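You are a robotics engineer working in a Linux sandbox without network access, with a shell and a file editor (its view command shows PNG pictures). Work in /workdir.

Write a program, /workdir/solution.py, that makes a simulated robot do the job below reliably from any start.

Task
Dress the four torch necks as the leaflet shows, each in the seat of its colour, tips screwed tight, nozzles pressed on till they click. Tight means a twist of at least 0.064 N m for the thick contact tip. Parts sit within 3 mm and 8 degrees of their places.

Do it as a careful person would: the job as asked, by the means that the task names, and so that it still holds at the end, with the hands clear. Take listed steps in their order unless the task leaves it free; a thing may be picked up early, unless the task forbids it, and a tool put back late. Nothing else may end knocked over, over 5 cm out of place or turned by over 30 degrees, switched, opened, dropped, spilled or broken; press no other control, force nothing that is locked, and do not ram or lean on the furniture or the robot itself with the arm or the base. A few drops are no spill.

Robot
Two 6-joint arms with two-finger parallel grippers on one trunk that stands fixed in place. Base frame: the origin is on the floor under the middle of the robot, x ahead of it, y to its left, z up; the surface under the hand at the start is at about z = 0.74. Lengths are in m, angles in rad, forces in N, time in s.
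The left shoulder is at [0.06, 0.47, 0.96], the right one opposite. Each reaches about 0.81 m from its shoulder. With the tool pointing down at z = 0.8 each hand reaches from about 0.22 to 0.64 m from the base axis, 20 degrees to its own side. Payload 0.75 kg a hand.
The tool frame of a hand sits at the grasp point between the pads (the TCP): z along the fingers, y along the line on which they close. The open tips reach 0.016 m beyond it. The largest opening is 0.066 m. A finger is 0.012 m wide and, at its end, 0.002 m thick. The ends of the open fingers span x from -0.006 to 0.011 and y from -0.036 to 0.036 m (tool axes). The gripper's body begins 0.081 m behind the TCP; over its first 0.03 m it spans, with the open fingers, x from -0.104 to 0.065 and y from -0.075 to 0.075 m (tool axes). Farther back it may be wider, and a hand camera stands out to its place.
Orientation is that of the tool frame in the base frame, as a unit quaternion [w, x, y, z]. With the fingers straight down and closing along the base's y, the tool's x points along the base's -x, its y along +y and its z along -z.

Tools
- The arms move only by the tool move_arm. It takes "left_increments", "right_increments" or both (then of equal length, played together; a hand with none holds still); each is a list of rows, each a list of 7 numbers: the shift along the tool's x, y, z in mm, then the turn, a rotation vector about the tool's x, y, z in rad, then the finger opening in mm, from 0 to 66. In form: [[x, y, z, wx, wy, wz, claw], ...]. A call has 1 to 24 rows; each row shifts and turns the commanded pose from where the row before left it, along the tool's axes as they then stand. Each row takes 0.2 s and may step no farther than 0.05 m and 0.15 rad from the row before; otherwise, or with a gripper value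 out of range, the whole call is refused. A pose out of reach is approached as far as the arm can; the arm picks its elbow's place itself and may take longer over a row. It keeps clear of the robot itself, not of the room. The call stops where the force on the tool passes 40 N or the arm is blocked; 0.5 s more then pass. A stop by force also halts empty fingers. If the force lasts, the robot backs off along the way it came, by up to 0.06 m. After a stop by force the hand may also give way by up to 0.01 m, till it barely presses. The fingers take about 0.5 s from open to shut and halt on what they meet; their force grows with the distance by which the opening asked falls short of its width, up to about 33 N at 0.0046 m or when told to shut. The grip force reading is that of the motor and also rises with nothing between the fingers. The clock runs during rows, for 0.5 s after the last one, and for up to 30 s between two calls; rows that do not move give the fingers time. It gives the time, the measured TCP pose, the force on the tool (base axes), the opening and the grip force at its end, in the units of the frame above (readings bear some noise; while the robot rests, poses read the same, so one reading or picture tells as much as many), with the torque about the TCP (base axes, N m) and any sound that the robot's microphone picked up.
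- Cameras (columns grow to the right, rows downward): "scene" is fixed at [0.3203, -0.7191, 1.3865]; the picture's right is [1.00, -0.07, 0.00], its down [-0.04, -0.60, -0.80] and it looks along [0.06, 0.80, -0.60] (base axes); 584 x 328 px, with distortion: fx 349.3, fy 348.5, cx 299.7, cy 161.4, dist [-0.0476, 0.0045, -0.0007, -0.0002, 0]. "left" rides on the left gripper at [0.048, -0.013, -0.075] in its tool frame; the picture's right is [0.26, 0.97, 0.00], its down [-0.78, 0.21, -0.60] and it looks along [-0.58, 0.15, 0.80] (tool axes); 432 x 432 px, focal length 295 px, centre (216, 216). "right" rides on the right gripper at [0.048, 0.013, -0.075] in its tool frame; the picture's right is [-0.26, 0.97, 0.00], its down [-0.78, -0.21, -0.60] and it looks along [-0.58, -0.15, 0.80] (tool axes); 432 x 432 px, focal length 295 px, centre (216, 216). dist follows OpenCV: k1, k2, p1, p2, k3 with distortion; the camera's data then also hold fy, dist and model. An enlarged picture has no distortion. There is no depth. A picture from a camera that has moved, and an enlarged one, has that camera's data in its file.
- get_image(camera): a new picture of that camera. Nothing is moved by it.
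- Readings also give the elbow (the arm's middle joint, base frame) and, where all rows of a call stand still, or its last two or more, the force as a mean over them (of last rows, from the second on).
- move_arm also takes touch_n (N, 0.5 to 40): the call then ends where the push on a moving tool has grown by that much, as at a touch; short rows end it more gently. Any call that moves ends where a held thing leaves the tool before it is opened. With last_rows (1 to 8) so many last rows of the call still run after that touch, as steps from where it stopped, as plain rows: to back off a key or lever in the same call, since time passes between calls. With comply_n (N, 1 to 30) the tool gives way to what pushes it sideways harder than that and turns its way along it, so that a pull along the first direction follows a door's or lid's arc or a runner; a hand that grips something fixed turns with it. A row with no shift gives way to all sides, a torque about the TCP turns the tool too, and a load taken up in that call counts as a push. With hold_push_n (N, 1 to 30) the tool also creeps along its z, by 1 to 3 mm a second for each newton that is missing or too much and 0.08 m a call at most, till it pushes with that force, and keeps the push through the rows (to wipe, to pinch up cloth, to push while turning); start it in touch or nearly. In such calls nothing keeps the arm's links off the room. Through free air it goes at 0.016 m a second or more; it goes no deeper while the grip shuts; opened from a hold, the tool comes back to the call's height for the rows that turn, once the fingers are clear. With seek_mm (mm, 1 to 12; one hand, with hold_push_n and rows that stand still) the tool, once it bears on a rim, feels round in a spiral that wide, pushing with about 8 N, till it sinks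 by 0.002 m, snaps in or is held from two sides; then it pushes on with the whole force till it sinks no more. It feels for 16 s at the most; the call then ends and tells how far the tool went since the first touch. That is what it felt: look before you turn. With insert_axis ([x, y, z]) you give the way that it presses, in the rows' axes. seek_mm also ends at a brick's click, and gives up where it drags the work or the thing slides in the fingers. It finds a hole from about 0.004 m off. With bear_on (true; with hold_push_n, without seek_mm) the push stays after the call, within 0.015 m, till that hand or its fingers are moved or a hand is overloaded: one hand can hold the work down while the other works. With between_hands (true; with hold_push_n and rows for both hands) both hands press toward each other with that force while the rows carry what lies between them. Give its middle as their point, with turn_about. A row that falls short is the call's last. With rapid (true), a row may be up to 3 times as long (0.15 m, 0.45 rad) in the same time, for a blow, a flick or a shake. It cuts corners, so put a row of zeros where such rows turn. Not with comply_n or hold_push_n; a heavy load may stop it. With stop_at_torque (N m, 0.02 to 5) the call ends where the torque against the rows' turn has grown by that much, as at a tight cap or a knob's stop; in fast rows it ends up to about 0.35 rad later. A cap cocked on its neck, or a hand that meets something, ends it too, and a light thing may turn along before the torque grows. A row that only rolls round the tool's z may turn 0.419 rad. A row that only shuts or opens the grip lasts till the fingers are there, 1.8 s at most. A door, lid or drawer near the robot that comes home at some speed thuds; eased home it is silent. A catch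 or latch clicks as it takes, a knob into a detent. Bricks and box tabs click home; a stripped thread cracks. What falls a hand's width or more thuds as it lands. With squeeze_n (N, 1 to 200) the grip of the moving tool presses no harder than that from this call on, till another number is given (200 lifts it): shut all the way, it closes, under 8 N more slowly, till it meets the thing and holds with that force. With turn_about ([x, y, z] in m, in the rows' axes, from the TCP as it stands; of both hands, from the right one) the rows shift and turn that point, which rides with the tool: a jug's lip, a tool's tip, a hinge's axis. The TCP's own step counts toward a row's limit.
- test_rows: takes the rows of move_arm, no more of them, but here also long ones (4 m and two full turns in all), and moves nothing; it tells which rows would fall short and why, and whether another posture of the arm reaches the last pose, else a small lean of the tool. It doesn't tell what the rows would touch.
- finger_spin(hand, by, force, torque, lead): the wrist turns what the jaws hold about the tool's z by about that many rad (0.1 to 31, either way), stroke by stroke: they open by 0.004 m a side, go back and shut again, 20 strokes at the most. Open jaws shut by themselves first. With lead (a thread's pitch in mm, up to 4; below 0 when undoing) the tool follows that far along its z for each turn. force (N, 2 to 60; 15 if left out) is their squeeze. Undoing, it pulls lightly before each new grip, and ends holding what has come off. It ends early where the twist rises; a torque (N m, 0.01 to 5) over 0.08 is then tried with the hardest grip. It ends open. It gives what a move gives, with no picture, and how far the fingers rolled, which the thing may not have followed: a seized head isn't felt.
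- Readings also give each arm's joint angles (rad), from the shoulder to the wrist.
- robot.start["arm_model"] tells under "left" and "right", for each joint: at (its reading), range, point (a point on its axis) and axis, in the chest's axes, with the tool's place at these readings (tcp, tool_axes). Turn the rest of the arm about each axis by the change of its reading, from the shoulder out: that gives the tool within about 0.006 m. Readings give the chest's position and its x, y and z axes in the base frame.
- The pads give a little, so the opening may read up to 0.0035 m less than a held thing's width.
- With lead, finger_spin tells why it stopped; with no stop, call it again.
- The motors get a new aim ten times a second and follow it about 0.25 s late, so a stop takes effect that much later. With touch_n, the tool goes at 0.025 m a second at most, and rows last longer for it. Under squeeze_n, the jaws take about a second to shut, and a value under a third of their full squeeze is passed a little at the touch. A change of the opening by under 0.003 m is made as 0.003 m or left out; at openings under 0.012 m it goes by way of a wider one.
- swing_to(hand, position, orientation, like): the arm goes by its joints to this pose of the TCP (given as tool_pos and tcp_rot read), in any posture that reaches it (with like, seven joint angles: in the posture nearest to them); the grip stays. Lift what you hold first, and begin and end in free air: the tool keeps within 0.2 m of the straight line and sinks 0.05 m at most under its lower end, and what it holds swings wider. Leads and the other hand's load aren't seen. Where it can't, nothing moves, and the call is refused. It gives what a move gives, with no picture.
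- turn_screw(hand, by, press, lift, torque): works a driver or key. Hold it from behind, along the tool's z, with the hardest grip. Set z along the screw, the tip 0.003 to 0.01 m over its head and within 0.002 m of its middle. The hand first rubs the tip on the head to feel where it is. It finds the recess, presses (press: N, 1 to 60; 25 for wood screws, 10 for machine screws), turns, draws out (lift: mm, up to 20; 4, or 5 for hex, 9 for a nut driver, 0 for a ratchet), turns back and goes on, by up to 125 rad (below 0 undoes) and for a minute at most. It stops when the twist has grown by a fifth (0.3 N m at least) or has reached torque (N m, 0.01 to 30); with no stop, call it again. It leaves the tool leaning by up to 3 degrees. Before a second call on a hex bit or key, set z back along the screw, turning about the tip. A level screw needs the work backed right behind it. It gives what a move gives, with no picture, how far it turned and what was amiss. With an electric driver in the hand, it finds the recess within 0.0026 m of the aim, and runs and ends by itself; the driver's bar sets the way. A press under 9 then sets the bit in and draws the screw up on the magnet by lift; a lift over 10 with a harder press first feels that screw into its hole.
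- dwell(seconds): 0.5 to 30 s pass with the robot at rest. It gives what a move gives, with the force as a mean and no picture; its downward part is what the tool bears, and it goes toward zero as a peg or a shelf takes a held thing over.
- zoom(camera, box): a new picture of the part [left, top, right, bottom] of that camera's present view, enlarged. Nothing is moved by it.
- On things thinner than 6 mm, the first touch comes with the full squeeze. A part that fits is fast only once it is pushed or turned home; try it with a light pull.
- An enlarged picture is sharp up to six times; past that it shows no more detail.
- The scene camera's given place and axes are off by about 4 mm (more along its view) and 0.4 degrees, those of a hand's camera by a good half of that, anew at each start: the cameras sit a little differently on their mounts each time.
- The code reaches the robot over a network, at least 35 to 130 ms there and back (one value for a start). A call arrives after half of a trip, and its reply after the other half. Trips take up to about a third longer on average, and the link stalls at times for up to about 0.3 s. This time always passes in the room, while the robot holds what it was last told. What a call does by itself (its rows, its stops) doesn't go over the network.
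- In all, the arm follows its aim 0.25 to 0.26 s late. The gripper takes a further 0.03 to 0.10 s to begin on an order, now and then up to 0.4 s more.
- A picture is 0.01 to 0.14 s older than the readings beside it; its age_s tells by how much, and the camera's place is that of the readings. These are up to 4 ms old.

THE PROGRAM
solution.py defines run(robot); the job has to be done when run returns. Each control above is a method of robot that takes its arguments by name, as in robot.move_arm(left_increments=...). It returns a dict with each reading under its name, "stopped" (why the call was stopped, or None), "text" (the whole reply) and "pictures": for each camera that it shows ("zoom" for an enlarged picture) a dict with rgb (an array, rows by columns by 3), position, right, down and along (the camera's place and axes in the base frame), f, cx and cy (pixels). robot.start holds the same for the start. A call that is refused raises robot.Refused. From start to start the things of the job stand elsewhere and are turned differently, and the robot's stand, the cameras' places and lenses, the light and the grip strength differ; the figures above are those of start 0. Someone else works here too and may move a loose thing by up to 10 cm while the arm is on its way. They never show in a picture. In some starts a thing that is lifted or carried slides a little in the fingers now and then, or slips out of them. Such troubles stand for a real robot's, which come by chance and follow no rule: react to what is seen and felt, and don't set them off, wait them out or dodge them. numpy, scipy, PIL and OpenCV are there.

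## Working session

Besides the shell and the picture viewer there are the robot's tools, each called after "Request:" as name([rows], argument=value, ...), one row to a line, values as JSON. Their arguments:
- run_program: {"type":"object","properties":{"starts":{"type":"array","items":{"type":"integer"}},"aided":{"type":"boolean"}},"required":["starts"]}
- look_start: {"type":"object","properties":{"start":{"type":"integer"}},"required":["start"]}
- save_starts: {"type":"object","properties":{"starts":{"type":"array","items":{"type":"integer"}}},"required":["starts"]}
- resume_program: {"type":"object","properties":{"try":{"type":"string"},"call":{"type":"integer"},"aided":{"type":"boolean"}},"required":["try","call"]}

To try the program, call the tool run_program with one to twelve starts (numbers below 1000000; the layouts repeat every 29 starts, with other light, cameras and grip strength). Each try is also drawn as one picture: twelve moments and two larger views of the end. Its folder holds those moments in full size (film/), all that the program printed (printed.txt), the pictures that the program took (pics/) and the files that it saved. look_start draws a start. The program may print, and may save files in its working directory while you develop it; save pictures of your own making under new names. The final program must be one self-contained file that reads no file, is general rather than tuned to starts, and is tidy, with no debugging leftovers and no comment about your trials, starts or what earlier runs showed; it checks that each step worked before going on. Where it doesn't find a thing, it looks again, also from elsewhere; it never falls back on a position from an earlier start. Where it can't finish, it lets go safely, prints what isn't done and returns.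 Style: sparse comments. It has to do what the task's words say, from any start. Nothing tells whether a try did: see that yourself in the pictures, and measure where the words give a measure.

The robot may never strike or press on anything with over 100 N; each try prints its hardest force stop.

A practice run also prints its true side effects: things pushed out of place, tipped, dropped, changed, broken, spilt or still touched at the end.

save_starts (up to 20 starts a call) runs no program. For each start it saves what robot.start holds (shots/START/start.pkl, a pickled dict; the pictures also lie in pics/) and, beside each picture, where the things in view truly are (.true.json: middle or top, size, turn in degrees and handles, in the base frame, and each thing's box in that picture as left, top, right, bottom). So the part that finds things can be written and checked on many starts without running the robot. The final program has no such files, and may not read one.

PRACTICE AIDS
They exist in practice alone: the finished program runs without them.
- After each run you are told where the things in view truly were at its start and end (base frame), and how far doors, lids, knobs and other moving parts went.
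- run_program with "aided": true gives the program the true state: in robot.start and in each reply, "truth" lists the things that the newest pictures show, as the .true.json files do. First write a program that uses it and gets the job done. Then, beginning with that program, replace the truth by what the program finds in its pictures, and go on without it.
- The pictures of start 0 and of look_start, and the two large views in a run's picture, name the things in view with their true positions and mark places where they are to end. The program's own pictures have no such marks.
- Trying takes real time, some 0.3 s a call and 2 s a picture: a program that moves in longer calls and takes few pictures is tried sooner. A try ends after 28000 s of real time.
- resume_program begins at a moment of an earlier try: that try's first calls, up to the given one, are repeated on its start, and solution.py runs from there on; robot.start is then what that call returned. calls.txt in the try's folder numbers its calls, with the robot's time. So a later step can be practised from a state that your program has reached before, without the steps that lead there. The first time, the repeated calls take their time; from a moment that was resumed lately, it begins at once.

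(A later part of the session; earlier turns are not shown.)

```bash
cd /workdir && cat t66.py && cat r1.py && cat mk && cat src/dev.py && cat off.py && cat st.sh
```

```text
exec(open('off.py').read())
def fit(arm,views,x,reaches,sig):
    x=np.array(x,float)
    for reach in reaches:
        found=[]
        for v in views:
            E=finger_edges(v.opening); i,uv,n=v.find_edges(E,reach,nudged(arm.given_mount,x),False); found.append((v,E[i,:3],uv,n))
        def residuals(y):
            T=nudged(arm.given_mount,y); return np.concatenate([((v.project(X,T)-uv)*n).sum(1) for v,X,uv,n in found])
        x,r,_=solve(residuals,x,sig,0,max(0.5,reach/3),2)
    return x,(np.abs(r)<0.6).sum()/(len(E)*len(views))
for d,h in (('041_start12','right'),('041_start15','right'),('041_start17','right'),('041_start3','left'),('038_start16','left'),('041_start18','left'),('041_start2','left')):
    V=[v for v in undump('runs/%s/views.pkl'%d) if v.hand==h][:11]; arm=V[0].arm
    print(d,h,[round(v.opening*1e3) for v in V])
    for vs in (V,V[:1]+[v for v in V if v.opening<0.05][:1]):
        t=time.time(); R=[fit(arm,vs,np.r_[1e-3*np.array(s),0,0,0],(8,5,3,2),[0.0025]*3+[0.004]*3) for s in itertools.product((-4,0,4),repeat=3)]
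        R.sort(key=lambda r:-r[1]); print('  ',len(vs),mm(R[0][0]),'%.2f'%R[0][1],sum(r[1]>R[0][1]-0.03 for r in R),'%.1fs'%(time.time()-t))

_run = run
def run(robot):
    try:
        if robot.start['clock'] > 1:
            job = resumed(robot, STATE)
            try: job.work()
            except Setback as e: print('giving up', e)
            job.wind_up(); job.report()
        else:
            _run(robot)
    except Exception:
        traceback.print_exc(file=sys.stdout)
    print('cpu %.0f' % time.process_time(), 'calls', len(LOG))
STATE = '/workdir/runs/033_start2/state1097.pkl'
#!/bin/bash
cd /workdir
S=""; for m in kin view shapes world arm bench parts find plan skills job; do [ -f src/$m.py ] && S="$S src/$m.py"; done
cat $S src/dev.py > lib.py
cat lib.py "$@" > solution.py; python -m py_compile solution.py


import pickle, time, copy
np.set_printoptions(precision=4, suppress=True, linewidth=170)
LOG = []
_call = Link.call
def _logged(self, name, **k):
    r = _call(self, name, **k)
    LOG.append(None)
    if name not in ('get_image', 'zoom') and JOB is not None:
        hand = k.get('hand') or ('left' if 'left_increments' in k else 'right'); a = JOB.arms[hand == 'right']; self.now = r if 'clock' in r else self.now
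        rows = k.get(hand + '_increments', [])
        with open('moves.txt', 'a') as f:
            print('#%d %.1f %s n%d' % (len(LOG), r.get('clock', 0), hand[0], len(rows)), 'p', mm(a.T[:3, 3]), 'q', np.degrees(a.q).round(1), 'F', r.get(hand + '_ft_force'), 'M', r.get(hand + '_wrist_torque'),
                  'op', r.get(hand + '_opening'), r.get(hand + '_grip_force'), {x: y for x, y in k.items() if 'increments' not in x} or '', (r.get('stopped') or '')[:200],
                  *[l[:120] for l in r['text'].splitlines() if l.startswith('heard')], file=f)
        if 'seek_mm' in k or name != 'move_arm': open('moves.txt', 'a').write('    ' + ' | '.join(l for l in r['text'].splitlines() if not l.startswith(('left_', 'right_', 'chest', 'clock')))[:500] + '\n')
    return r
Link.call = _logged
VIEWS = []
_pic = Arm.picture
def _picture(self, *a, **k):
    v = _pic(self, *a, **k); v.call = len(LOG); v.hand = self.hand; return v
Arm.picture = _picture
def _vstate(self):
    d = {k: v for k, v in self.__dict__.items() if k not in ('rgb', 'blocked')}
    d['raw'] = np.clip(np.round(self.rgb / self.gain), 0, 255).astype(np.uint8); d['blk'] = np.packbits(self.blocked)
    if LIGHT[0]: d['raw'] = _key(d['raw'])
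    return d
import hashlib, glob
LIGHT = [False]; PICS = {}
def _key(raw): return hashlib.md5(np.ascontiguousarray(raw[100:110]).tobytes()).hexdigest()
def _vset(self, d):
    if isinstance(d['raw'], str): d['raw'] = cv2.imread(PICS[d['raw']])[..., ::-1] if d['raw'] in PICS else np.zeros((d['h'], d['w'], 3), np.uint8)
    self.__dict__.update(d); self.rgb = d['raw'].astype(np.float32) * d['gain']
    self.blocked = np.unpackbits(d['blk'])[:self.h * self.w].reshape(self.h, self.w)
View.__getstate__ = _vstate; View.__setstate__ = _vset
Link.__getstate__ = lambda s: {'now': {k: v for k, v in s.now.items() if k != 'pictures'}}
def plain(o):
    return o
def dump(name, obj):
    class P(pickle.Pickler):
        def reducer_override(self, o):
            if isinstance(o, type) and globals().get(o.__name__) is o and o.__module__ == __name__ :
                return eval, ('__import__("sys").modules["builtins"].DEVG[%r]' % o.__name__,)
            if isinstance(o, Shape):
                return eval, ('__import__("sys").modules["builtins"].DEVG[%r]' % o.name.upper(),)
            return NotImplemented
    with open(name, 'wb') as f: P(f).dump(obj)
World.ghosts = World.phantoms = []; World.daring = 0; Job.trouble = None
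import builtins; builtins.DEVG = globals()
def light(name, obj):
    LIGHT[0] = True; dump(name, obj); LIGHT[0] = False
def undump(name):
    d = os.path.dirname(name)
    if d not in PICS and 'state' not in name:
        PICS[d] = 1
        for f in glob.glob(d + '/pics/*.png'): PICS[_key(cv2.imread(f)[..., ::-1])] = f
    with open(name, 'rb') as f: return pickle.load(f)
def rep(a, T=None, tag=''):
    e = '' if T is None else 'err %s' % (offset(T, a.T) * [1e3, 1e3, 1e3, 57.3, 57.3, 57.3]).round(2)
    print(tag, a.hand[0], '#%d t %.1f' % (len(LOG), a.link.now['clock']), (a.T[:3, 3] * 1e3).round(1), e, 'F', a.reading('ft_force'), 'op', a.reading('opening'), a.reading('grip_force'))
def draw(v, E, s=1.0, col=(0, 255, 255), im=None, r=1.0):
    if im is None: im = cv2.resize(np.clip(v.rgb[..., ::-1], 0, 255).astype(np.uint8), None, fx=s, fy=s, interpolation=cv2.INTER_CUBIC)
    for p in v.project(E[:, :3]):
        if abs(p).max() < 2000: cv2.circle(im, (int((p[0] * s - .5) * 16), int((p[1] * s - .5) * 16)), int(16 * r), col, -1, cv2.LINE_AA, 4)
    return im

import sys, os, traceback
NOTES = None; JOB = None
def note(*a):
    global NOTES
    if JOB is None: return
    if NOTES is None: NOTES = open('notes.txt', 'a')
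    print('#%d %.0f' % (len(LOG), JOB.arms[0].link.now['clock']), *a, file=NOTES); NOTES.flush()
def mm(x, d=1): return (np.asarray(x) * 1e3).round(d)
def overlay(tag, shape, T, sights, extra=None):
    if JOB is None: return
    ims = []
    for v, cam, hid in sights[:2]:
        eye = cam[:3, 3]; E = shape.edges(apply(inv(T), eye), 0.002)
        if extra: E = np.vstack([E, extra(apply(inv(T), eye))])
        E = moved(T, E)
        if hid: E = E[~hid(E[:, :3], eye)]
        keep = v.T; v.T = cam; ims.append(draw(v, E, r=0.8)); v.T = keep
    cv2.imwrite('f%04d_%s.jpg' % (len(LOG), tag), np.hstack(ims), [1, 85])
    light('f%04d_%s.pkl' % (len(LOG), tag), (shape, T, [s[0] for s in sights], JOB.world))
def wrap_fn(name, after):
    f = globals()[name]
    def g(*a, **k):
        r = f(*a, **k); after(sys._getframe(1).f_code.co_name, r, *a, **k); return r
    globals()[name] = g
def _table(who, r, shape, T, sights, *a):
    if who != 'verified':
        note('  table', shape.name, '%.2f/%d' % r[1:], mm(offset(T, r[0])[[0, 1, 5]])); overlay('table%d' % (r[1] * 100), shape, r[0], sights)
def _hand(who, r, shape, T, views, reaches, spread=0, extra=None):
    W = views[0].arm.T @ r[0]
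    note('  hand', shape.name, '%.2f/%d' % r[1:], mm(offset(T, r[0])), 'yaw %.1f' % np.degrees(np.arctan2(W[1, 0], W[0, 0])) if extra else '')
    overlay('hand', shape, r[0], [(v, v.arm.mount, lambda X, eye, v=v: behind_fingers(X, eye, v.opening)) for v in views], extra)
BEST = [None]
def _shifted(who, r, shape, T, sights, *a):
    if who == '<genexpr>':
        if BEST[0] is None or BEST[0][0][1] < r[1]: BEST[0] = r, shape, sights
        return
    note('  ' + who, getattr(shape, 'name', 'target'), '%.2f/%d' % r[1:], mm(r[0][:3, 3] - T[:3, 3])); overlay(who, shape, r[0], sights)
wrap_fn('fit_on_table', _table); wrap_fn('fit_in_hand', _hand); wrap_fn('fit_shifted', _shifted)
def wrap_m(cls, name, before=None, after=None):
    f = getattr(cls, name)
    def g(self, *a, **k):
        if before: before(self, *a, **k)
        r = None
        try:
            r = f(self, *a, **k); return r
        finally:
            if after: after(self, r, *a, **k)
    g.__name__ = name; setattr(cls, name, g)
def deg(x): return np.degrees(x).round().astype(int)
def _hold(h): return '%s cost %.1f tilt %d az %d op %.0f skew %.1f q %s' % (h.arm.hand, h.cost, deg(np.arccos(-h.T[2, 2])), deg(np.arctan2(h.T[1, 2], h.T[0, 2])), h.opening * 1e3, h.skew, deg(h.arm.reach(h.T, h.flip)))
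FITS = []
wrap_fn('fit_shape', lambda who, r, *a, **k: who == 'fit' and FITS.append(r))
def _confirm(s, r, t, views):
    b = max(FITS[-(3 if t.shape is TIP else len(np.arange(LEVELS[t.shape][2], LEVELS[t.shape][0], 0.004))):], key=lambda f: (f[1] - 0.35) * f[2]); FITS.clear()
    note('  confirm' if r is not None else '  UNSEEN', t, '%.2f/%d' % b[1:], 'proud', mm(t.proud, 2), 'home', t.home); overlay('confirm', t.shape, b[0], [sight(s.world, v, [t]) for v in views])
def _state(s, *a):
    global JOB
    s.n = len(LOG); dump('state%04d.pkl' % len(LOG), s)
if 'Job' in globals():
    wrap_m(Worker, 'take', lambda s, t, h: note('TAKE', t, mm(t.middle, 0), _hold(h)), lambda s, r, t, h: note('  width', mm(h.arm.width)))
    wrap_m(Worker, 'push', lambda s, t, h, e: note('DRAG', t, mm(t.middle, 0), _hold(h), 'from', mm(apply(h.T, FINGERTIP), 0), 'to', mm(apply(e, FINGERTIP), 0)))
    wrap_m(Worker, 'inspect', lambda s, t: note('INSPECT', t, mm(t.middle, 0)))
    wrap_m(Worker, 'set_down', lambda s, a, w: note('SETDOWN', a.held))
    wrap_m(Worker, 'let_go', lambda s, a, T, st=None: note('  letgo', mm(T[:3, 3], 0), 'err', mm((a.T @ a.held.T)[:3, 3] - T[:3, 3]), 'op', a.reading('opening'), 'clicks', a.clicks))
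    wrap_m(Worker, 'put', lambda s, a, st, az, f: note('PUT', a.held, st, a.hand, 'az', deg(az), 'q', deg(a.reach(st.T @ pose(rz(az), LEVELS[a.held.shape][2] * EZ) @ inv(a.held.T), f))))
    wrap_m(Worker, 'press_again', lambda s, t: note('PRESS', t, t.station))
    wrap_m(Worker, 'screw', lambda s, t: note('SCREW', t.station))
    wrap_m(Worker, 'measure', None, _confirm)
    wrap_m(Worker, 'travel', None, lambda s, r, a, g: np.abs(a.q - g).max() > 0.08 and note('  travel missed', deg(g), deg(a.q)))
    wrap_m(Arm, 'sink', None, lambda a, r, p, m, d: note('  sink', mm(apply(a.T, p) - m), 'F', a.reading('ft_force'), 'op', a.reading('opening')))
    wrap_m(Arm, 'seek', lambda a: setattr(a, 'p0', (a.T @ a.held.T)[:3, 3]), lambda a, r: note('  seek', mm((a.T @ a.held.T)[:3, 3] - a.p0) if a.held else '', 'F', a.reading('ft_force')))
    wrap_m(Arm, 'fit_mount', None, lambda a, r, v: note('mount', a.hand, len(v), r, mm(offset(a.given_mount, a.mount))))
    wrap_m(Job, 'take_sight', lambda s, v, sp: setattr(v, 'T0', v.T), lambda s, r, v, sp: note('  sight', r, '%d/%.2f' % getattr(v, 'quality', (0, 0)), mm([np.linalg.norm(x) for x in np.split(offset(v.T0, v.T), 2)])))
    wrap_m(Job, 'survey', lambda s, *a: a and dump('views.pkl', list(a[0])), lambda s, r, *a: note('SURVEY', [(t.shape.name[0], *mm(t.middle[:2], 0).astype(int).tolist()) for t in s.world.loose()], 'leaflet', mm(s.world.leaflet.T[:2, 3], 0)))
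    wrap_m(Job, 'recover', lambda s: note('RECOVER'))
    for n in ('clear_corners', 'next_neck', 'next_part'): wrap_m(Job, n, _state)
    wrap_m(Job, '__init__', lambda s, r: None, lambda s, r, rb: globals().__setitem__('JOB', s))
    def _sb(self, *a):
        Exception.__init__(self, *a); note('!! SETBACK', *a, '<', *[f.name for f in traceback.extract_stack()[-9:-1] if f.name != 'g'][::-1][:5])
    Setback.__init__ = _sb
def resumed(robot, path):
    global JOB
    JOB = j = undump(path); link = j.arms[0].link; link.robot = robot; link.now = robot.start; LOG[:] = [None] * j.n
    return j
import numpy as np,cv2,pickle,sys
exec(open('/workdir/lib.py').read())
from mont import mont
def facing(v,X,half,hz,res):
    """rectify onto the vertical plane through X that faces the camera"""
    d=X-v.T[:3,3]; U=unit(np.cross(d,EZ))
    us=np.arange(-half,half,res); zs=np.arange(hz[1],hz[0],-res)
    P=X*(1,1,0)+us[None,:,None]*U+zs[:,None,None]*EZ
    im=np.clip(v.sample(v.rgb,v.project(P),cv2.BORDER_CONSTANT),0,255).astype('u1')[...,::-1].copy()
    for t in np.arange(-np.floor(half/.002),half/.002)*.002:
        k=int(round((t+half)/res)); big=round(t*1000)%10==0; cv2.line(im,(k,0),(k,12 if big else 6),(0,255,255))
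        if big: cv2.putText(im,'%d'%round(t*1000),(k-8,24),0,0.35,(0,255,255))
    for t in np.arange(np.ceil(hz[0]/.002),hz[1]/.002)*.002:
        k=int(round((hz[1]-t)/res)); big=round(t*1000)%10==0; cv2.line(im,(0,k),(12 if big else 6,k),(0,255,255))
        if big: cv2.putText(im,'%d'%round(t*1000),(13,k+3),0,0.35,(0,255,255))
    return im
def img(v,s=1): return draw(v,np.zeros((0,10)),s)
def flat(v,X,yaw,hu,hv,res):
    U=rz(yaw)[:,0]; V=rz(yaw)[:,1]
    us=np.arange(-hu,hu,res); vs=np.arange(hv,-hv,-res)
    P=X+us[None,:,None]*U+vs[:,None,None]*V
    im=np.clip(v.sample(v.rgb,v.project(P),cv2.BORDER_CONSTANT),0,255).astype('u1')[...,::-1].copy()
    for t in np.arange(-np.floor(hu/.001),hu/.001)*.001:
        k=int(round((t+hu)/res)); big=round(t*1000)%5==0; cv2.line(im,(k,0),(k,12 if big else 6),(0,255,255))
        if big: cv2.putText(im,'%d'%round(t*1000),(k-8,24),0,0.35,(0,255,255))
    for t in np.arange(-np.floor(hv/.001),hv/.001)*.001:
        k=int(round((hv-t)/res)); big=round(t*1000)%5==0; cv2.line(im,(0,k),(12 if big else 6,k),(0,255,255))
        if big: cv2.putText(im,'%d'%round(t*1000),(13,k+3),0,0.35,(0,255,255))
    return im
#!/bin/bash
# brief digest of a run folder
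for d in "$@"; do echo "== $d: $(tail -2 $d/printed.txt | tr '\n' ' ' | cut -c1-200) pics $(ls $d/pics/*.png | wc -l)"; grep -E 'SETBACK|UNSEEN|DRAG|SETDOWN|PRESS|seek|missed|SURVEY' $d/notes.txt | cut -c1-${W:-130} | head -${N:-25}; done
```

```bash
cd /workdir && cat src/skills.py
```

```text
class Worker:
    """Moves one arm at a time, looks at things and handles them."""

    def __init__(self, robot):
        link = Link(robot)
        self.arms = [Arm(link, hand) for hand in HANDS]
        self.world = World()
        self.busy, self.stale = None, False
        self.doubt, self.random = 0, np.random.default_rng(0)

    def noise(self, size):
        """Added to costs, so that what has just failed is tried in another way."""
        return 0.4 * self.doubt * self.random.random(size)

    def park(self):
        if self.busy:
            self.travel(self.busy, self.busy.rest)
            self.busy = None

    def travel(self, arm, goal):
        if self.busy is not arm:
            self.park()
            self.busy = arm
        for _ in range(4):
            path = route(self.world, arm, arm.q, goal)
            if path:
                arm.follow(path)
                if np.abs(arm.q - goal).max() < 0.08:
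                    return
            elif path := route(self.world, arm, arm.q, arm.rest):
                arm.follow(path)
                if not route(self.world, arm, arm.q, goal):
                    break
            else:
                self.withdraw(arm)
        raise Setback("the arm does not get there")

    def withdraw(self, arm):
        """Draws the hand back or up, whichever way has more room."""
        T = arm.T
        moves = [0.045 * unit(up * EZ - back * T[:3, 2]) for back, up in ((1, 0), (1, 0.5), (1, 2), (0, 1))][3 * bool(arm.held):]
        paths = [arm.reach(shifted(T, np.outer((0.3, 0.6, 1), d)), np.sign(arm.q[4])) for d in moves]
        spaces = [min(room(self.world, arm, q).min(), 0.002) if ease(q).min() > 0 else -1 for q in paths]
        if max(spaces) > -1:
            arm.glide(shifted(T, moves[np.argmax(spaces)]))
        else:
            arm.follow([arm.q - 0.08 * np.eye(6)[1]])

    def turn_to(self, arm, target, distances, slants, cost=None, floor=TABLE + 0.03):
        """Takes the camera to a viewpoint with room, the steepest unless a cost is given; tells whether there was one."""
        q, slant = viewpoints(arm, target, distances, slants)
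        if not len(q):
            return False
        costs = cost(q) if cost else slant + 0.1 * np.abs(q - arm.q).max(1) + 0.2 * (q[:, 4] * arm.q[4] < 0)
        q = q[np.argsort(costs + self.noise(len(q)))[:600]]
        for batch in np.array_split(q, len(q) // 40 + 1):
            ok = room(self.world, arm, batch, 0.066, floor=floor) > 0.015
            if ok.any():
                self.travel(arm, batch[ok.argmax()])
                return True
        return False

    def look(self, arm, *args, **options):
        return arm.picture() if self.turn_to(arm, *args, **options) else None

    def face(self, thing, distances, slants, tried=()):
        """Takes a camera to where nothing hides the part, on another side than the views tried; gives its arm."""
        X, arm = thing.middle, self.nearer_arm(thing.middle)
        arm.claw = 66.0

        def cost(q):
            eyes = (arm.model(q) @ arm.mount)[:, :3, 3]
            rays = unit(eyes - X)
            blocked = self.world.gaps(np.linspace(X + 0.03 * rays, eyes, 12), [thing], 0).min(0) < 0.012
            known = sum(rays @ unit(v.T[:3, 3] - X) > 0.85 for v in tried)
            return np.abs(rays @ thing.T[:3, 2]) + (1 - rays[:, 2]) * (not thing.upright) + 2 * blocked + known + 0.1 * np.abs(q - arm.q).max(1)
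        if not self.turn_to(arm, X, distances, slants, cost):
            raise Setback(f"the {thing} cannot be looked at")
        return arm

    def nearer_arm(self, X):
        return min(self.arms, key=lambda arm: np.linalg.norm(arm.shoulder - X))

    def lose(self, thing):
        self.world.things.remove(thing)
        self.world.ghosts.append(thing)
        self.world.phantoms.append(thing)
        self.stale = True
        raise Setback(f"the {thing} is not where it was seen")

    def refit(self, thing, views):
        """Places a part anew by close pictures; for a contact tip this also tells which way it points."""
        shape, sights = thing.shape, [sight(self.world, v, [thing]) for v in views]
        if thing.station:
            T, share, _ = fit_shifted(shape, thing.T, sights, [0.003, 0.003, 0.002], (6, 4, 2, 1, 0.5)[2 * (shape is not NECK):])
        else:
            starts = [thing.T]
            if not thing.upright and not thing.turn_known:
                starts.append(thing.T @ pose(rx(np.pi), shape.length * EZ))
            T, share, _ = max((fit_on_table(shape, P, sights) for P in starts), key=support)
        if share < 0.33:
            self.lose(thing)
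        thing.T = T

    def inspect(self, thing):
        """Looks at a lying part from near by."""
        arm = self.face(thing, (0.2, 0.26), (0.1, 0.35, 0.6, 0.85))
        self.refit(thing, [arm.close_up(thing.middle, thing.shape.length + 0.03)])
        thing.turn_known = True

    def reach_for(self, thing, hold):
        """Brings the open fingers round a part, after a last look at it; gives their pose."""
        arm, G, seen = hold.arm, inv(thing.T) @ hold.T, thing.T
        openings = hold.opening + np.array((0, 0.004, 0.008, 0.02))
        arm.claw = 1e3 * min(widest(self.world, arm, [backed(hold.T, 0.04)], hold.flip, openings, [thing]), 0.066)
        self.travel(arm, arm.reach(backed(hold.T, 0.04), hold.flip))
        self.refit(thing, [arm.picture()])
        T = thing.T @ G
        if np.abs(apply(thing.T, thing.shape.shell) - apply(seen, thing.shape.shell)).max() > 0.005 \
                and stances(self.world, arm, T, hold.opening, [thing])[0] == np.inf:
            raise Setback(f"the {thing} has moved")
        if hold.opening > 2 * thing.shape.radius:
            arm.grip(widest(self.world, arm, [T, backed(T, 0.02)], hold.flip, openings[:3], [thing]))
        else:
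            arm.grip(hold.opening)
        for back, within in ((0.014, 0.001), (0, 0.0012)):
            arm.glide(backed(T, back))
            arm.home_in(PADS, apply(backed(T, back), PADS), within, tries=3)
        if np.linalg.norm((apply(arm.T, PADS) - apply(T, PADS)) / (0.004, 0.004, 0.006)) > 1:
            raise Setback(f"the hand does not get to the {thing}")
        return T

    def take(self, thing, hold):
        """Grips a part and lifts it."""
        arm, T = hold.arm, self.reach_for(thing, hold)
        arm.width, width = arm.clamp(), hold.width or GRIPPED[thing.shape]
        if not 0.75 * width < arm.width < width + (0.0008 if hold.skew else 0.0025):
            self.lose(thing)
        place, station = thing.T, thing.station
        squared = pose(rz(hold.skew), T[:3, 3]) @ shifted(place, -T[:3, 3])
        self.world.things.remove(thing)
        thing.T, thing.station, thing.home, arm.held = inv(T) @ squared, None, False, thing
        try:
            if station and station.is_seat:
                self.draw_out(arm)
            arm.glide(shifted(T, 0.04 * EZ))
        except Setback:
            self.let_go(arm, place, station)
            raise

    def draw_out(self, arm):
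        """Pulls a neck from a seat by force rather than by way, for any push to the side wedges it."""
        T = arm.T
        for force in (6, 9, 12, 15, 18, 21, 24):
            arm.glide(shifted(T, (arm.T[2, 3] - T[2, 3] + 0.002) * EZ), force=force * EZ)
            if arm.T[2, 3] - T[2, 3] > FOOT:
                return
        raise Setback(f"the {arm.held} sticks in the seat")

    def check_hold(self, arm, views):
        thing = arm.held
        T, share, _ = fit_in_hand(thing.shape, thing.T, views, (5, 2.5, 1, 0.5))
        if share > 0.35:
            thing.T = T
        if thing.shape is NECK:
            close = arm.close_up(apply(arm.T @ thing.T, 0.012 * EZ), 0.05)
            T, share, _ = fit_in_hand(NECK, find_foot(thing.T, close), [views[0], close], (1.5, 0.8, 0.5, 0.4), 0.001, foot_edges)
            if share > 0.35:
                thing.T, thing.turn_known = T, True

    def let_go(self, arm, T, station=None):
        """Opens the hand where it is and draws it back; the part is then taken to be at T."""
        thing, arm.held = arm.held, None
        thing.T, thing.station = T, station
        self.world.things.append(thing)
        openings = arm.width + np.array((0.007, 0.011, 0.015))
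        arm.grip(widest(self.world, arm, [arm.T], np.sign(arm.q[4]), openings, self.world.stack(station) if station else [thing]))
        self.withdraw(arm)

    def set_down(self, arm, wanted):
        """Lays the held part on a free spot from which it is easily taken; wanted adds a cost for each [arm, grasp]."""
        thing, shape = arm.held, arm.held.shape
        self.check_hold(arm, [arm.picture()])
        G, upright = inv(thing.T), abs((arm.T @ thing.T)[2, 2]) > 0.8 and shape in (RING, DIFFUSER)
        G = pose(rz(-np.arctan2(G[1, 2], G[0, 2]))) @ G if not upright else G
        users = [a for a, costs in zip(self.arms, wanted) if costs.min() < 2]
        best = (np.inf, None, None)
        for n, P in enumerate(free_spots(self.world, shape, upright, users + [arm])[:120]):
            cost, flip = stances(self.world, arm, shifted(P, 0.001 * EZ) @ G, arm.width + 0.009, [])
            for k in np.argsort(cost)[:1 if upright else len(P):2]:
                if cost[k] < min(best[0], 3):
                    later = np.sort((taking_costs(self.world, self.arms, thing, P[k]) + wanted).min(1))
                    best = min(best, (cost[k] + later[0] + 0.2 * min(later[1], 3), P[k], flip[k]), key=lambda b: b[0])
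            if best[0] < 0.5 + 0.03 * n:
                break
        if best[1] is None:
            raise Setback(f"there is no free spot for the {thing}")
        T, point = best[1] @ G, apply(thing.T, shape.length / 2 * EZ)
        self.travel(arm, arm.reach(shifted(T, 0.04 * EZ), best[2]))
        arm.glide(shifted(T, 0.008 * EZ))
        arm.sink(point, apply(T, point), 0.001)
        self.let_go(arm, best[1])
        if upright:
            self.refit(thing, [arm.picture()])
        else:
            self.inspect(thing)

    def push(self, thing, hold, end):
        """Shoves a part out of its corner with the shut fingertips."""
        arm, T = hold.arm, self.reach_for(thing, hold)
        end, self.stale = shifted(end, T[:3, 3] - hold.T[:3, 3]), True
        arm.glide(end, 0.003)
        arm.glide(shifted(end, 0.04 * EZ))

    def ways_to_move(self, world, thing):
        """Holds and pushes for a part that lies awkwardly; the margins shrink till there is a fair one."""
        ways = []
        for daring in (0, 0.5, 1):
            with world.dare(daring):
                found = [(best_hold(world, self.arms, thing, self.noise), None)]
                if found[0][0].cost > 3.5 - self.doubt / 2:
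                    found.append(best_push(world, self.arms, thing, self.noise))
            ways += [(hold.cost + 2 * daring, daring, hold, end) for hold, end in found]
            if min(way[0] for way in ways) < 5:
                break
        return sorted(ways, key=lambda way: way[0])

    def relocate(self, thing, wanted):
        """Moves a part that lies awkwardly to a better spot, or a step toward it; tells whether there was a way."""
        cost, daring, hold, end = self.ways_to_move(self.world, thing)[0]
        if cost == np.inf:
            return False
        with self.world.dare(daring):
            self.take(thing, hold) if end is None else self.push(thing, hold, end)
        if hold.arm.held:
            self.set_down(hold.arm, wanted)
        return True

    def locate(self, station, views, but=None):
        """The pose of a station as these views show it."""
        stack = [t for t in self.world.stack(station) if t is not but]
        if not stack and not station.is_seat:
            return station.T
        sights = [sight(self.world, v, stack) for v in views]
        T, share, _ = fit_shifted(Stack(stack) if stack else Socket, station.T, sights, [0.001, 0.001, 0.0006])
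        return T if share > 0.4 else station.T

    def put(self, arm, station, azimuth, flip):
        """Fits the held part to a station, lets go and checks that it is there."""
        thing, base = arm.held, station.T
        clear, mouth, rest = LEVELS[thing.shape]

        def at(height):
            return base @ pose(rz(azimuth), height * EZ) @ inv(thing.T)

        def look():
            """Places the part in the hand and the station anew; gives how deep the one is in the other."""
            nonlocal azimuth, base
            views, before = [arm.picture(), arm.close_up(apply(base, clear * EZ), 0.06)], thing.T
            self.check_hold(arm, views)
            azimuth += np.pi * (before[:3, 0] @ thing.T[:3, 0] < 0)
            base = self.locate(station, views)
            return base[2, 3] + mouth - (arm.T @ thing.T)[2, 3]
        self.travel(arm, arm.reach(at(clear + 0.015), flip))
        for miss in SEARCH:
            arm.glide(at(clear + 0.007))
            look()
            arm.glide(at(mouth + 0.005))
            if self.enter(arm, apply(base, (*miss, mouth))) or thing.shape is TIP and look() > 0.0012:
                return self.push_home(arm, base[2, 3] + rest, station)
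        arm.glide(at(clear + 0.015))
        raise Setback(f"the {thing} does not go onto {station}")

    def enter(self, arm, mouth):
        """Lowers the held part; tells whether it has gone in far enough to be let go."""
        shape, point = arm.held.shape, arm.held.T[:3, 3]

        def depth():
            return mouth[2] - apply(arm.T, point)[2]
        if shape is TIP:
            # The thread may take the tip with a jolt, or out of the fingers.
            with contextlib.suppress(Setback):
                arm.sink(point, mouth, 0.004)
            return arm.slipped or depth() > 0.002
        arm.sink(point, mouth, 0.005)
        if 0.0025 < depth() < 0.009:
            arm.glide(shifted(arm.T, (depth() - 0.012) * EZ), 0.004, force=-2 * EZ, point=point)
        if shape is NECK and depth() < 0.008:
            arm.seek()
        return depth() > 0.008

    def push_home(self, arm, height, station):
        """Presses the held part down till its lower end is at this height, or a nozzle till it clicks, and lets go."""
        thing, clicks, point = arm.held, arm.clicks, arm.held.T[:3, 3]
        T = shifted(arm.T, (height - apply(arm.T, point)[2]) * EZ)
        if thing.shape is not TIP:
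            for force in (0, 8, 14, 20, 26) if thing.shape is NOZZLE else (0, 3, 7):
                arm.glide(T, 0.008, force=-force * EZ, point=point)
                if arm.clicks > clicks if thing.shape is NOZZLE else apply(arm.T, point)[2] < height + 0.002:
                    break
            if force > 3:
                arm.glide(arm.T, force=0 * EZ)
        thing.clicked = thing.clicked or arm.clicks > clicks
        X = (T @ thing.T)[:3, 0]
        self.let_go(arm, pose(rz(np.arctan2(X[1], X[0])), station.T[:3, 3] + LEVELS[thing.shape][2] * EZ), station)
        self.confirm(thing, self.pictures(arm, thing))

    def pictures(self, arm, thing):
        """A wide and a close picture of a part on a station."""
        length = min(thing.shape.length, 0.06)
        return [arm.picture(), arm.close_up(apply(thing.T, (length / 2 - 0.005) * EZ), length + 0.04)]

    def measure(self, thing, views):
        """Finds how high a part sits on what is below it; gives its pose in these views, or None if they do not show it."""
        station, shape = thing.station, thing.shape
        clear, _, rest = LEVELS[shape]
        base, sights = self.locate(station, views, thing), [sight(self.world, v, [thing]) for v in views]
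        across = unit(np.cross(thing.middle - views[0].T[:3, 3], EZ))
        axes, lean = np.array([across, np.cross(EZ, across), EZ]), 0.015 if shape is NECK else 1e-6
        spread, reaches = ([0.001, 1e-6], (3, 1.5, 0.8, 0.5)) if station.is_seat else ([0.003, 0.003], (6, 4, 2, 1, 0.5))

        def fit(height):
            def place(x):
                return pose(rx(x[3]) @ ry(x[4]) @ thing.T[:3, :3], base[:3, 3] + height * EZ + x[:3] @ axes)
            return fit_shape(shape, sights, place, spread + [0.003, lean, lean], reaches)
        heights = np.arange(rest, rest + 0.011 if shape is TIP else clear, 0.004)
        T, share, count = max(map(fit, heights), key=support)
        if share < 0.47 or share * count < 60:
            return None
        thing.proud = T[2, 3] - base[2, 3] - rest
        thing.T = pose(thing.T[:3, :3], apply(station.T, (rest + thing.proud) * EZ))
        thing.home = thing.proud < 0.002 and shape is not TIP and (shape is not NOZZLE or thing.clicked or thing.proud < 0.001)
        return T

    def seen_on_station(self, thing, views=(), looks=2):
        """Measures a part by these views, and failing that from other sides; tells whether it was there."""
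        tried = []
        while not views or self.measure(thing, views) is None:
            tried += views[:1]
            if not looks:
                return False
            views, looks = self.pictures(self.face(thing, (0.15, 0.2, 0.26), (0.7, 0.9, 1.1), tried), thing), looks - 1
        return True

    def confirm(self, thing, views=()):
        if not self.seen_on_station(thing, views):
            self.lose(thing)

    def press_again(self, thing):
        """Takes a part that sits too high anew and pushes it down."""
        T = thing.T @ pose(rz(AZIMUTHS)) @ np.array(GRASPS[thing.shape])[:, None]
        station, opening = thing.station, 2 * thing.shape.radius + 0.009
        costs, flips = np.array([stances(self.world, arm, T, opening, [thing], (-thing.proud,)) for arm in self.arms]).swapaxes(0, 1)
        k = cheapest(costs + self.noise(costs.shape))
        arm = self.arms[k[0]]
        T = self.reach_for(thing, Hold(0, arm, T[k[1:]], flips[k], opening))
        arm.width = arm.clamp()
        self.world.things.remove(thing)
        thing.T, arm.held = inv(T) @ thing.T, thing
        self.push_home(arm, (T @ thing.T)[2, 3] - thing.proud, station)

    def screw(self, tip):
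        """Turns a contact tip down stroke by stroke, and on past its seat with the hardest grip, which slips well above 0.064 N m."""
        station = tip.station
        arcs = [(longest_arc(self.world, arm, station, G), arm, G) for arm in self.arms for G in TWISTS]
        (n, azimuths, flip), arm, G = max(arcs, key=lambda a: min(a[0][0], 28) - 8 * self.noise(1)[0])
        if n < 8:
            raise Setback(f"there is no room to turn the tip on {station}")
        first, last = azimuths[max(n - 28, 0) // 2:][:28][[0, -1]]
        point, place = apply(inv(G), 0.019 * EZ), tip.T[:3, 3]

        def at(azimuth):
            return pose(rz(azimuth), place) @ G

        def sweep(end, **options):
            start = (first + last) / 2 + wrap(np.arctan2(arm.T[1, 2], arm.T[0, 2]) - (first + last) / 2)
            arm.follow(arm.reach(at(np.linspace(start, end, int(abs(end - start) / 0.12) + 2)[1:]), flip), point=point, **options)

        def stroke(hard):
            if np.linalg.norm(offset(arm.T, at(first))[:3]) > 0.01:
                arm.glide(at(first))
            arm.home_in(point, place + 0.019 * EZ, 0.0015, tries=2)
            if not 0.008 < (arm.clamp() if hard else arm.grip(0, 12)) < 0.0125:
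                raise Setback("the fingers have missed the tip")
            sweep(last, force=-2 * EZ)
            arm.grip(0.026)
            sweep(first)

        arm.claw, advance = 26.0, PITCH * (first - last) / (2 * np.pi)
        self.travel(arm, arm.reach(backed(at(first), 0.04), flip))
        left, allowed, hard = tip.proud, 0.0009, False
        for _ in range(10):
            T = self.measure(tip, self.pictures(arm, tip))
            if T is None:
                self.withdraw(arm)
                self.confirm(tip)
                raise Setback(f"the tip on {station} is hard to see")
            if left < -OVERTURN:
                if tip.proud < allowed:
                    tip.home = True
                    return self.withdraw(arm)
                allowed += 0.0003
            hard = hard or tip.proud > left + 0.001
            place, left = T[:3, 3], max(left, tip.proud)
            for _ in range(int(0.0019 / advance) + 1):
                stroke(hard or left < 0.0005 + advance)
                place, left = place - np.clip(left, 0, advance) * EZ, left - advance
                if left < -OVERTURN:
                    break
        raise Setback(f"the tip on {station} does not go home")


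def cheapest(costs):
    if not np.min(costs) < 50:
        raise Setback("no arm can get at it")
    return np.unravel_index(np.argmin(costs), np.shape(costs))


PADS = np.array((0.003, 0, 0.012))
PITCH, OVERTURN = 0.00115, 0.0006
SEARCH = 1e-3 * np.array([(0, 0), (0, 0), (1.2, 0), (-1.2, 0), (0, 1.2), (0, -1.2)])
TWISTS = [grasp(tilt, 0.019, (0.003, 0.0085)) for tilt in (80, 70, 90, 60)]
```

```bash
cd /workdir && cat src/job.py
```

```text
class Job(Worker):
    """Finds the bench and the parts, and dresses the necks in the leaflet's order."""

    def __init__(self, robot):
        super().__init__(robot)
        self.routes, self.goal, self.trouble, self.views = None, None, None, []

    def rise_and_rest(self, arm):
        """The first move, before the bench is known: high over it to the arm's own side."""
        q = arm.q
        while fk(arm.hand, q)[2, 3] < 1.03:
            q[1] -= 0.03
        arm.follow([q, arm.rest])

    def take_sight(self, view, span):
        turn_to_fixtures(view, span)
        information = fit_fixtures(view, self.world.hidden, (10, 6, 4, 2, 2), [0.02] * 3 + [0.2] * 3)
        if information is not None:
            view.arm.add_sight(view, information)
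            self.views.append(view)
        return information is not None

    def find_bench(self, arm, guess):
        """Looks for the rail, first where it is guessed to be and then to either side; sets the arm's origin."""
        for aside in (0, -0.12, 0.12, -0.24, 0.24, 0.06, -0.06):
            arm.origin, arm.claw = shifted(guess, aside * EY), 66.0
            view = self.look(arm, np.array((-0.06, 0, 0.76)), (0.34, 0.38), (0.2, 0.4, 0.6, 0.75), floor=0.88)
            if view:
                arm.grip(0.032)
                arm.fit_mount([view, arm.picture()])
                view.T = arm.model(view.q) @ arm.mount
                F = inv(search_fixtures(view)[0])
                arm.origin, view.T = F @ arm.origin, F @ view.T
                if self.take_sight(view, 0.1):
                    return
        raise Setback("the rail cannot be found")

    def calibrate(self, arm):
        """Looks at the fixtures from many postures, to learn where the hand truly is for given readings."""
        done, views = [arm.q], []

        def cost(q):
            novelty = np.linalg.norm((q[:, None] - np.array(done)) * (2, 2, 1.5, 0.7, 1.2, 0.5), axis=2).min(1)
            return 0.15 * np.abs(q - arm.q).max(1) + 0.5 * np.maximum(np.abs(q[:, 3]) - 1.8, 0) - np.minimum(novelty, 1 if early else 1.8)
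        while len(arm.sights) < 12 and len(done) < 20:
            early = len(arm.sights) < 4
            arm.claw = (66.0, 66.0, 36.0)[len(done) % 3]
            ranges = ((0.28, 0.33), (0.2, 0.5, 0.7)) if early else ((0.17, 0.22, 0.28), (0.2, 0.5, 0.75, 0.95))
            view = self.look(arm, np.array((-0.045, 0, 0.76)), *ranges, cost, 0.86 if early else TABLE + 0.03)
            done.append(arm.q)
            if view:
                views.append(view)
                self.take_sight(view, 0.1 if early else 0.03)
        if len(arm.sights) < 7:
            raise Setback("the fixtures cannot be made out")
        arm.fit_mount(views)
        arm.fit_errors()

    def sweep(self, arm, targets, distances=(0.33,)):
        """Pictures of those of these places on the table that lie on the arm's side."""
        arm.claw, other = 66.0, SHOULDER[HANDS[arm.hand == "left"]]
        X = [np.array((*xy, TABLE)) for xy in targets]
        X = [p for p in X if np.linalg.norm(p - arm.shoulder) < np.linalg.norm(p - apply(arm.origin, other)) + 0.08]
        views = [self.look(arm, p, distances, (0.05, 0.25, 0.45, 0.65, 0.85)) for p in X]
        return [v for v in views if v]

    def get_bearings(self):
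        middle = np.mean([arm.T[1, 3] for arm in self.arms]) - 0.04
        guess, arms = pose(p=(-0.5, -middle, 0)), sorted(self.arms, key=lambda arm: abs(arm.shoulder[1] - middle))
        for arm in self.arms:
            self.rise_and_rest(arm)
        for arm in arms:
            self.find_bench(arm, guess)
            self.calibrate(arm)
            self.views += self.sweep(arm, OVERVIEW)
            guess = arm.base(arm.errors)
        self.world.leaflet = find_leaflet(self.views) or self.world.leaflet
        read_colours(self.world, self.views)
        self.survey(self.views)
        self.views = []

    def survey(self, views=()):
        """Finds the loose parts anew; while some are missing, it looks from other places too."""
        before, views = self.world.loose(), list(views)
        for targets, distances, needed in ((OVERVIEW * (not views), (0.33,), 1.1), (CORNERS, (0.24, 0.28), 0.9)):
            for arm in sorted(self.arms, key=lambda arm: arm is not self.busy):
                views += self.sweep(arm, targets, distances)
            self.world.things = [t for t in self.world.things if t.station]
            find_parts(self.world, views, needed)
            self.search_stations()
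            if not any(self.world.missing(shape) for shape in LEVELS):
                break
        self.world.phantoms = [t for t in self.world.phantoms if t.station and self.world.missing(t.shape)]
        for thing in self.world.things:
            if thing.shape is NECK and not thing.colour:
                thing.colour = min({s.colour for s in self.world.seats} - {t.colour for t in self.world.things})
        for thing in self.world.loose():
            for old in before:
                if old.shape is thing.shape and old.turn_known and np.linalg.norm(old.middle - thing.middle) < 0.004:
                    thing.T, thing.turn_known = old.T, True
        self.stale = False

    def search_stations(self):
        """Looks whether a missing part has come to rest on a station."""
        for station in self.world.seats + self.world.pockets:
            shape = (list(LEVELS) + [None])[len(self.world.stack(station))]
            if shape and self.world.missing(shape) and (station.is_seat or shape is NECK):
                thing = Thing(shape, shifted(station.T, LEVELS[shape][2] * EZ), station)
                self.world.things.append(thing)
                if not self.seen_on_station(thing, looks=1):
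                    self.world.things.remove(thing)

    def holder(self):
        return next((arm for arm in self.arms if arm.held), None)

    def part_on(self, station, shape):
        return next((t for t in self.world.stack(station) if t.shape is shape), None)

    def clear_corners(self):
        """Moves one of the parts that the seated necks would shut in; tells whether there was one."""
        later, kinds = copy.copy(self.world), list(LEVELS)
        for thing in self.world.loose():
            later.things = [t for t in self.world.loose() if kinds.index(t.shape) >= kinds.index(thing.shape)]
            later.things += [Thing(shape, shifted(s.T, LEVELS[shape][2] * EZ), s) for s in self.world.seats for shape in kinds]
            poses = [thing.T] if thing.turn_known else [thing.T, thing.T @ pose(rx(np.pi), thing.shape.length * EZ)]
            if max(taking_costs(later, self.arms, thing, P).min() for P in poses) < 1.3:
                continue
            now, then = (self.ways_to_move(world, thing)[0][0] for world in (self.world, later))
            if now < then + 0.3 * (thing.middle[0] > 0) - 0.1:
                self.relocate(thing, np.zeros((2, 1))) if thing.turn_known else self.inspect(thing)
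                return True
        return False

    def seat_of(self, neck):
        return next(s for s in self.world.seats if s.colour == neck.colour)

    def next_neck(self):
        """Takes one step toward having the necks in their seats; tells whether there was any to take."""
        arm, necks = self.holder(), [t for t in self.world.things if t.shape is NECK]
        self.routes = routes = self.routes or NeckRoutes(self.world, self.arms)
        taken = [t.station for t in necks if t.station]
        if arm:
            neck = arm.held
            self.check_hold(arm, [arm.picture()])
            if not neck.turn_known:
                raise Setback(f"the foot of the {neck} cannot be made out")
            standing = routes.costs(self.seat_of(neck), taken)[2]
            costs, flips = np.array([station_stances(self.world, arm, NECK, s, [inv(neck.T)]) for s in routes.stations])[:, :, 0].swapaxes(0, 1)
            costs = costs + np.tile(standing, 2) + [[99 * (s in taken)] for s in routes.stations]
            i, j = cheapest(costs + self.noise(costs.shape))
            self.put(arm, routes.stations[i], AZIMUTHS[j], flips[i, j])
            return True
        if self.world.missing(NECK):
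            self.stale = True
            raise Setback("a neck is missing")
        for neck in necks:
            if not neck.station:
                return self.fetch(NECK, [np.minimum(routes.costs(self.seat_of(neck), taken)[1].mean(-1) / 5, 5)]) is not None
            if neck.station is self.seat_of(neck) and not neck.home:
                self.press_again(neck)
                return True
        left = {t.station: t for t in necks if t.station is not self.seat_of(t)}
        if not left:
            return False
        begun = [s for s, t in left.items() if t.turn_known]
        start = (begun or routes.best_order({s: self.seat_of(t) for s, t in left.items()}, [s for s in taken if s not in left])[1])[0]
        neck = left[start]
        held = routes.costs(self.seat_of(neck), [s for s in taken if s is not start])[1]
        turn_ = round(np.arctan2(neck.T[1, 0], neck.T[0, 0]) / AZIMUTHS[1])
        later = held[..., (turn_ - np.arange(72)) % 36] if neck.turn_known else held.mean(-1, keepdims=True)
        costs, flips = np.array([station_stances(self.world, arm, NECK, start, GRASPS[NECK]) for arm in self.arms]).swapaxes(0, 1)
        k = cheapest(costs + later + self.noise(costs.shape))
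        T = pose(rz(AZIMUTHS[k[2]]), neck.T[:3, 3]) @ GRASPS[NECK][k[1]]
        self.take(neck, Hold(0, self.arms[k[0]], T, flips[k], 2 * NECK.radius + 0.005))
        return True

    def fetch(self, shape, wanted):
        """Takes a loose part so that it can go to one of the stations; wanted is the cost of that [station, arm, grasp].

        If no part lies right for that, one is moved instead.
        """
        parts = self.world.loose(shape)
        for thing in parts:
            if not thing.turn_known:
                self.inspect(thing)
        if not parts:
            self.stale = True
            raise Setback(f"a {shape.name} is missing")
        costs = np.array([taking_costs(self.world, self.arms, t, t.T) for t in parts])[:, None] + wanted
        costs += self.noise(costs.shape)
        pairs = np.minimum(costs.min((2, 3)), 6)
        for i, j in sorted(zip(*linear_sum_assignment(pairs)), key=pairs.__getitem__):
            thing = parts[i]
            if pairs[i, j] < min(2.5 + self.doubt, 6):
                a, g = cheapest(costs[i, j])
                T, opening = direct_grasps(shape, thing.T)[g], 2 * shape.radius + 0.007
                cost, flip = stances(self.world, self.arms[a], T, opening, [thing])
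                k = (cost + self.noise(len(T))).argmin()
                self.take(thing, Hold(0, self.arms[a], T[k], flip[k], opening))
                thing.turn_known = shape is not NECK
                return j
            if self.relocate(thing, wanted[j]):
                return j
        raise Setback(f"no {shape.name} can be got at")

    def next_part(self, shape, below):
        """Takes one step toward having a part of this kind home on each neck; tells whether there was any to take."""
        arm = self.holder()
        seats = [s for s in self.world.seats if self.part_on(s, below) and not self.part_on(s, shape)]
        if arm:
            self.check_hold(arm, [arm.picture()])
            costs, flips = np.array([station_stances(self.world, arm, shape, s, [inv(arm.held.T)]) for s in seats])[:, :, 0].swapaxes(0, 1)
            costs += self.noise(costs.shape) + [[0.8 * (s is not self.goal)] for s in seats]
            if costs.min() < 5 and self.doubt < 3:
                i, j = cheapest(costs)
                self.put(arm, seats[i], AZIMUTHS[j], flips[i, j])
            else:
                self.set_down(arm, np.zeros((2, 1)))
            return True
        for thing in self.world.things:
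            if thing.shape is shape and thing.station and not thing.home:
                (self.screw if shape is TIP else self.press_again)(thing)
                return True
        if seats:
            wanted = [[station_stances(self.world, a, shape, s, GRASPS[shape], AZIMUTHS[::2])[0].min(-1) for a in self.arms] for s in seats]
            self.goal = seats[self.fetch(shape, np.array(wanted))]
        return bool(seats)

    def recover(self):
        """Frees the hand after a setback."""
        arm = self.busy
        if arm is None:
            return
        if arm.slipped:
            arm.held, self.stale = None, True
        if not arm.held and arm.claw < 30:
            arm.grip(arm.reading("opening") + 0.012)
        if room(self.world, arm, arm.q, held=arm.held) < 0.012:
            self.withdraw(arm)

    def persist(self, step, shape=None):
        """Repeats a step, which handles parts of one kind, till there is nothing left to it; starts afresh after each setback."""
        self.doubt = 0
        for _ in range(60):
            try:
                if self.trouble:
                    self.recover()
                if (arm := self.holder()) and arm.held.shape is not shape:
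                    self.set_down(arm, np.zeros((2, 1)))
                if self.stale and not self.holder():
                    self.survey()
                if not step():
                    return
                self.trouble, self.doubt = None, max(self.doubt - 0.5, 0)
            except Setback as setback:
                print("setback:", setback)
                self.trouble, self.doubt = setback, self.doubt + 1
                if self.doubt > 7:
                    break
        raise Setback(str(self.trouble or "the work does not get on"))

    def review(self):
        """Looks at all nozzles once more; tells whether one needed another push."""
        for seat in self.world.seats:
            if nozzle := self.part_on(seat, NOZZLE):
                self.confirm(nozzle)
        return self.next_part(NOZZLE, TIP)

    def work(self):
        if not any(self.world.stack(s) for s in self.world.seats):
            with contextlib.suppress(Setback):
                self.persist(self.clear_corners)
        self.persist(self.next_neck, NECK)
        for below, shape in zip(LEVELS, list(LEVELS)[1:]):
            self.persist(functools.partial(self.next_part, shape, below), shape)
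        self.persist(self.review, NOZZLE)

    def wind_up(self):
        """Lays down what is still held and takes the hands away."""
        for _ in range(4):
            try:
                self.recover()
                if self.holder():
                    self.set_down(self.holder(), np.zeros((2, 1)))
                return self.park()
            except Setback as setback:
                print("setback:", setback)
                self.doubt += 1

    def report(self):
        undone = [f"the {shape.name} on {seat}" for shape in LEVELS for seat in self.world.seats
                  if not any(t.shape is shape and t.home and t.colour in (None, seat.colour) for t in self.world.stack(seat))]
        print("Not done: " + ", ".join(undone) if undone else "All four necks are dressed.")


OVERVIEW = [(-0.15, 0.27), (0.12, 0.3), (0.11, 0.02), (-0.15, 0.02), (-0.15, -0.23), (0.12, -0.23)]
CORNERS = [(-0.2, 0.36), (0, 0.35), (0.18, 0.3), (0.08, 0.14), (-0.08, 0.15), (-0.22, 0.12), (-0.22, -0.1), (-0.07, -0.05),
           (0.08, -0.08), (0.18, -0.27), (0, -0.27), (-0.2, -0.29)]


def run(robot):
    job = Job(robot)
    try:
        job.get_bearings()
        job.work()
    except Setback as setback:
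        print("giving up:", setback)
    job.wind_up()
    job.report()
```

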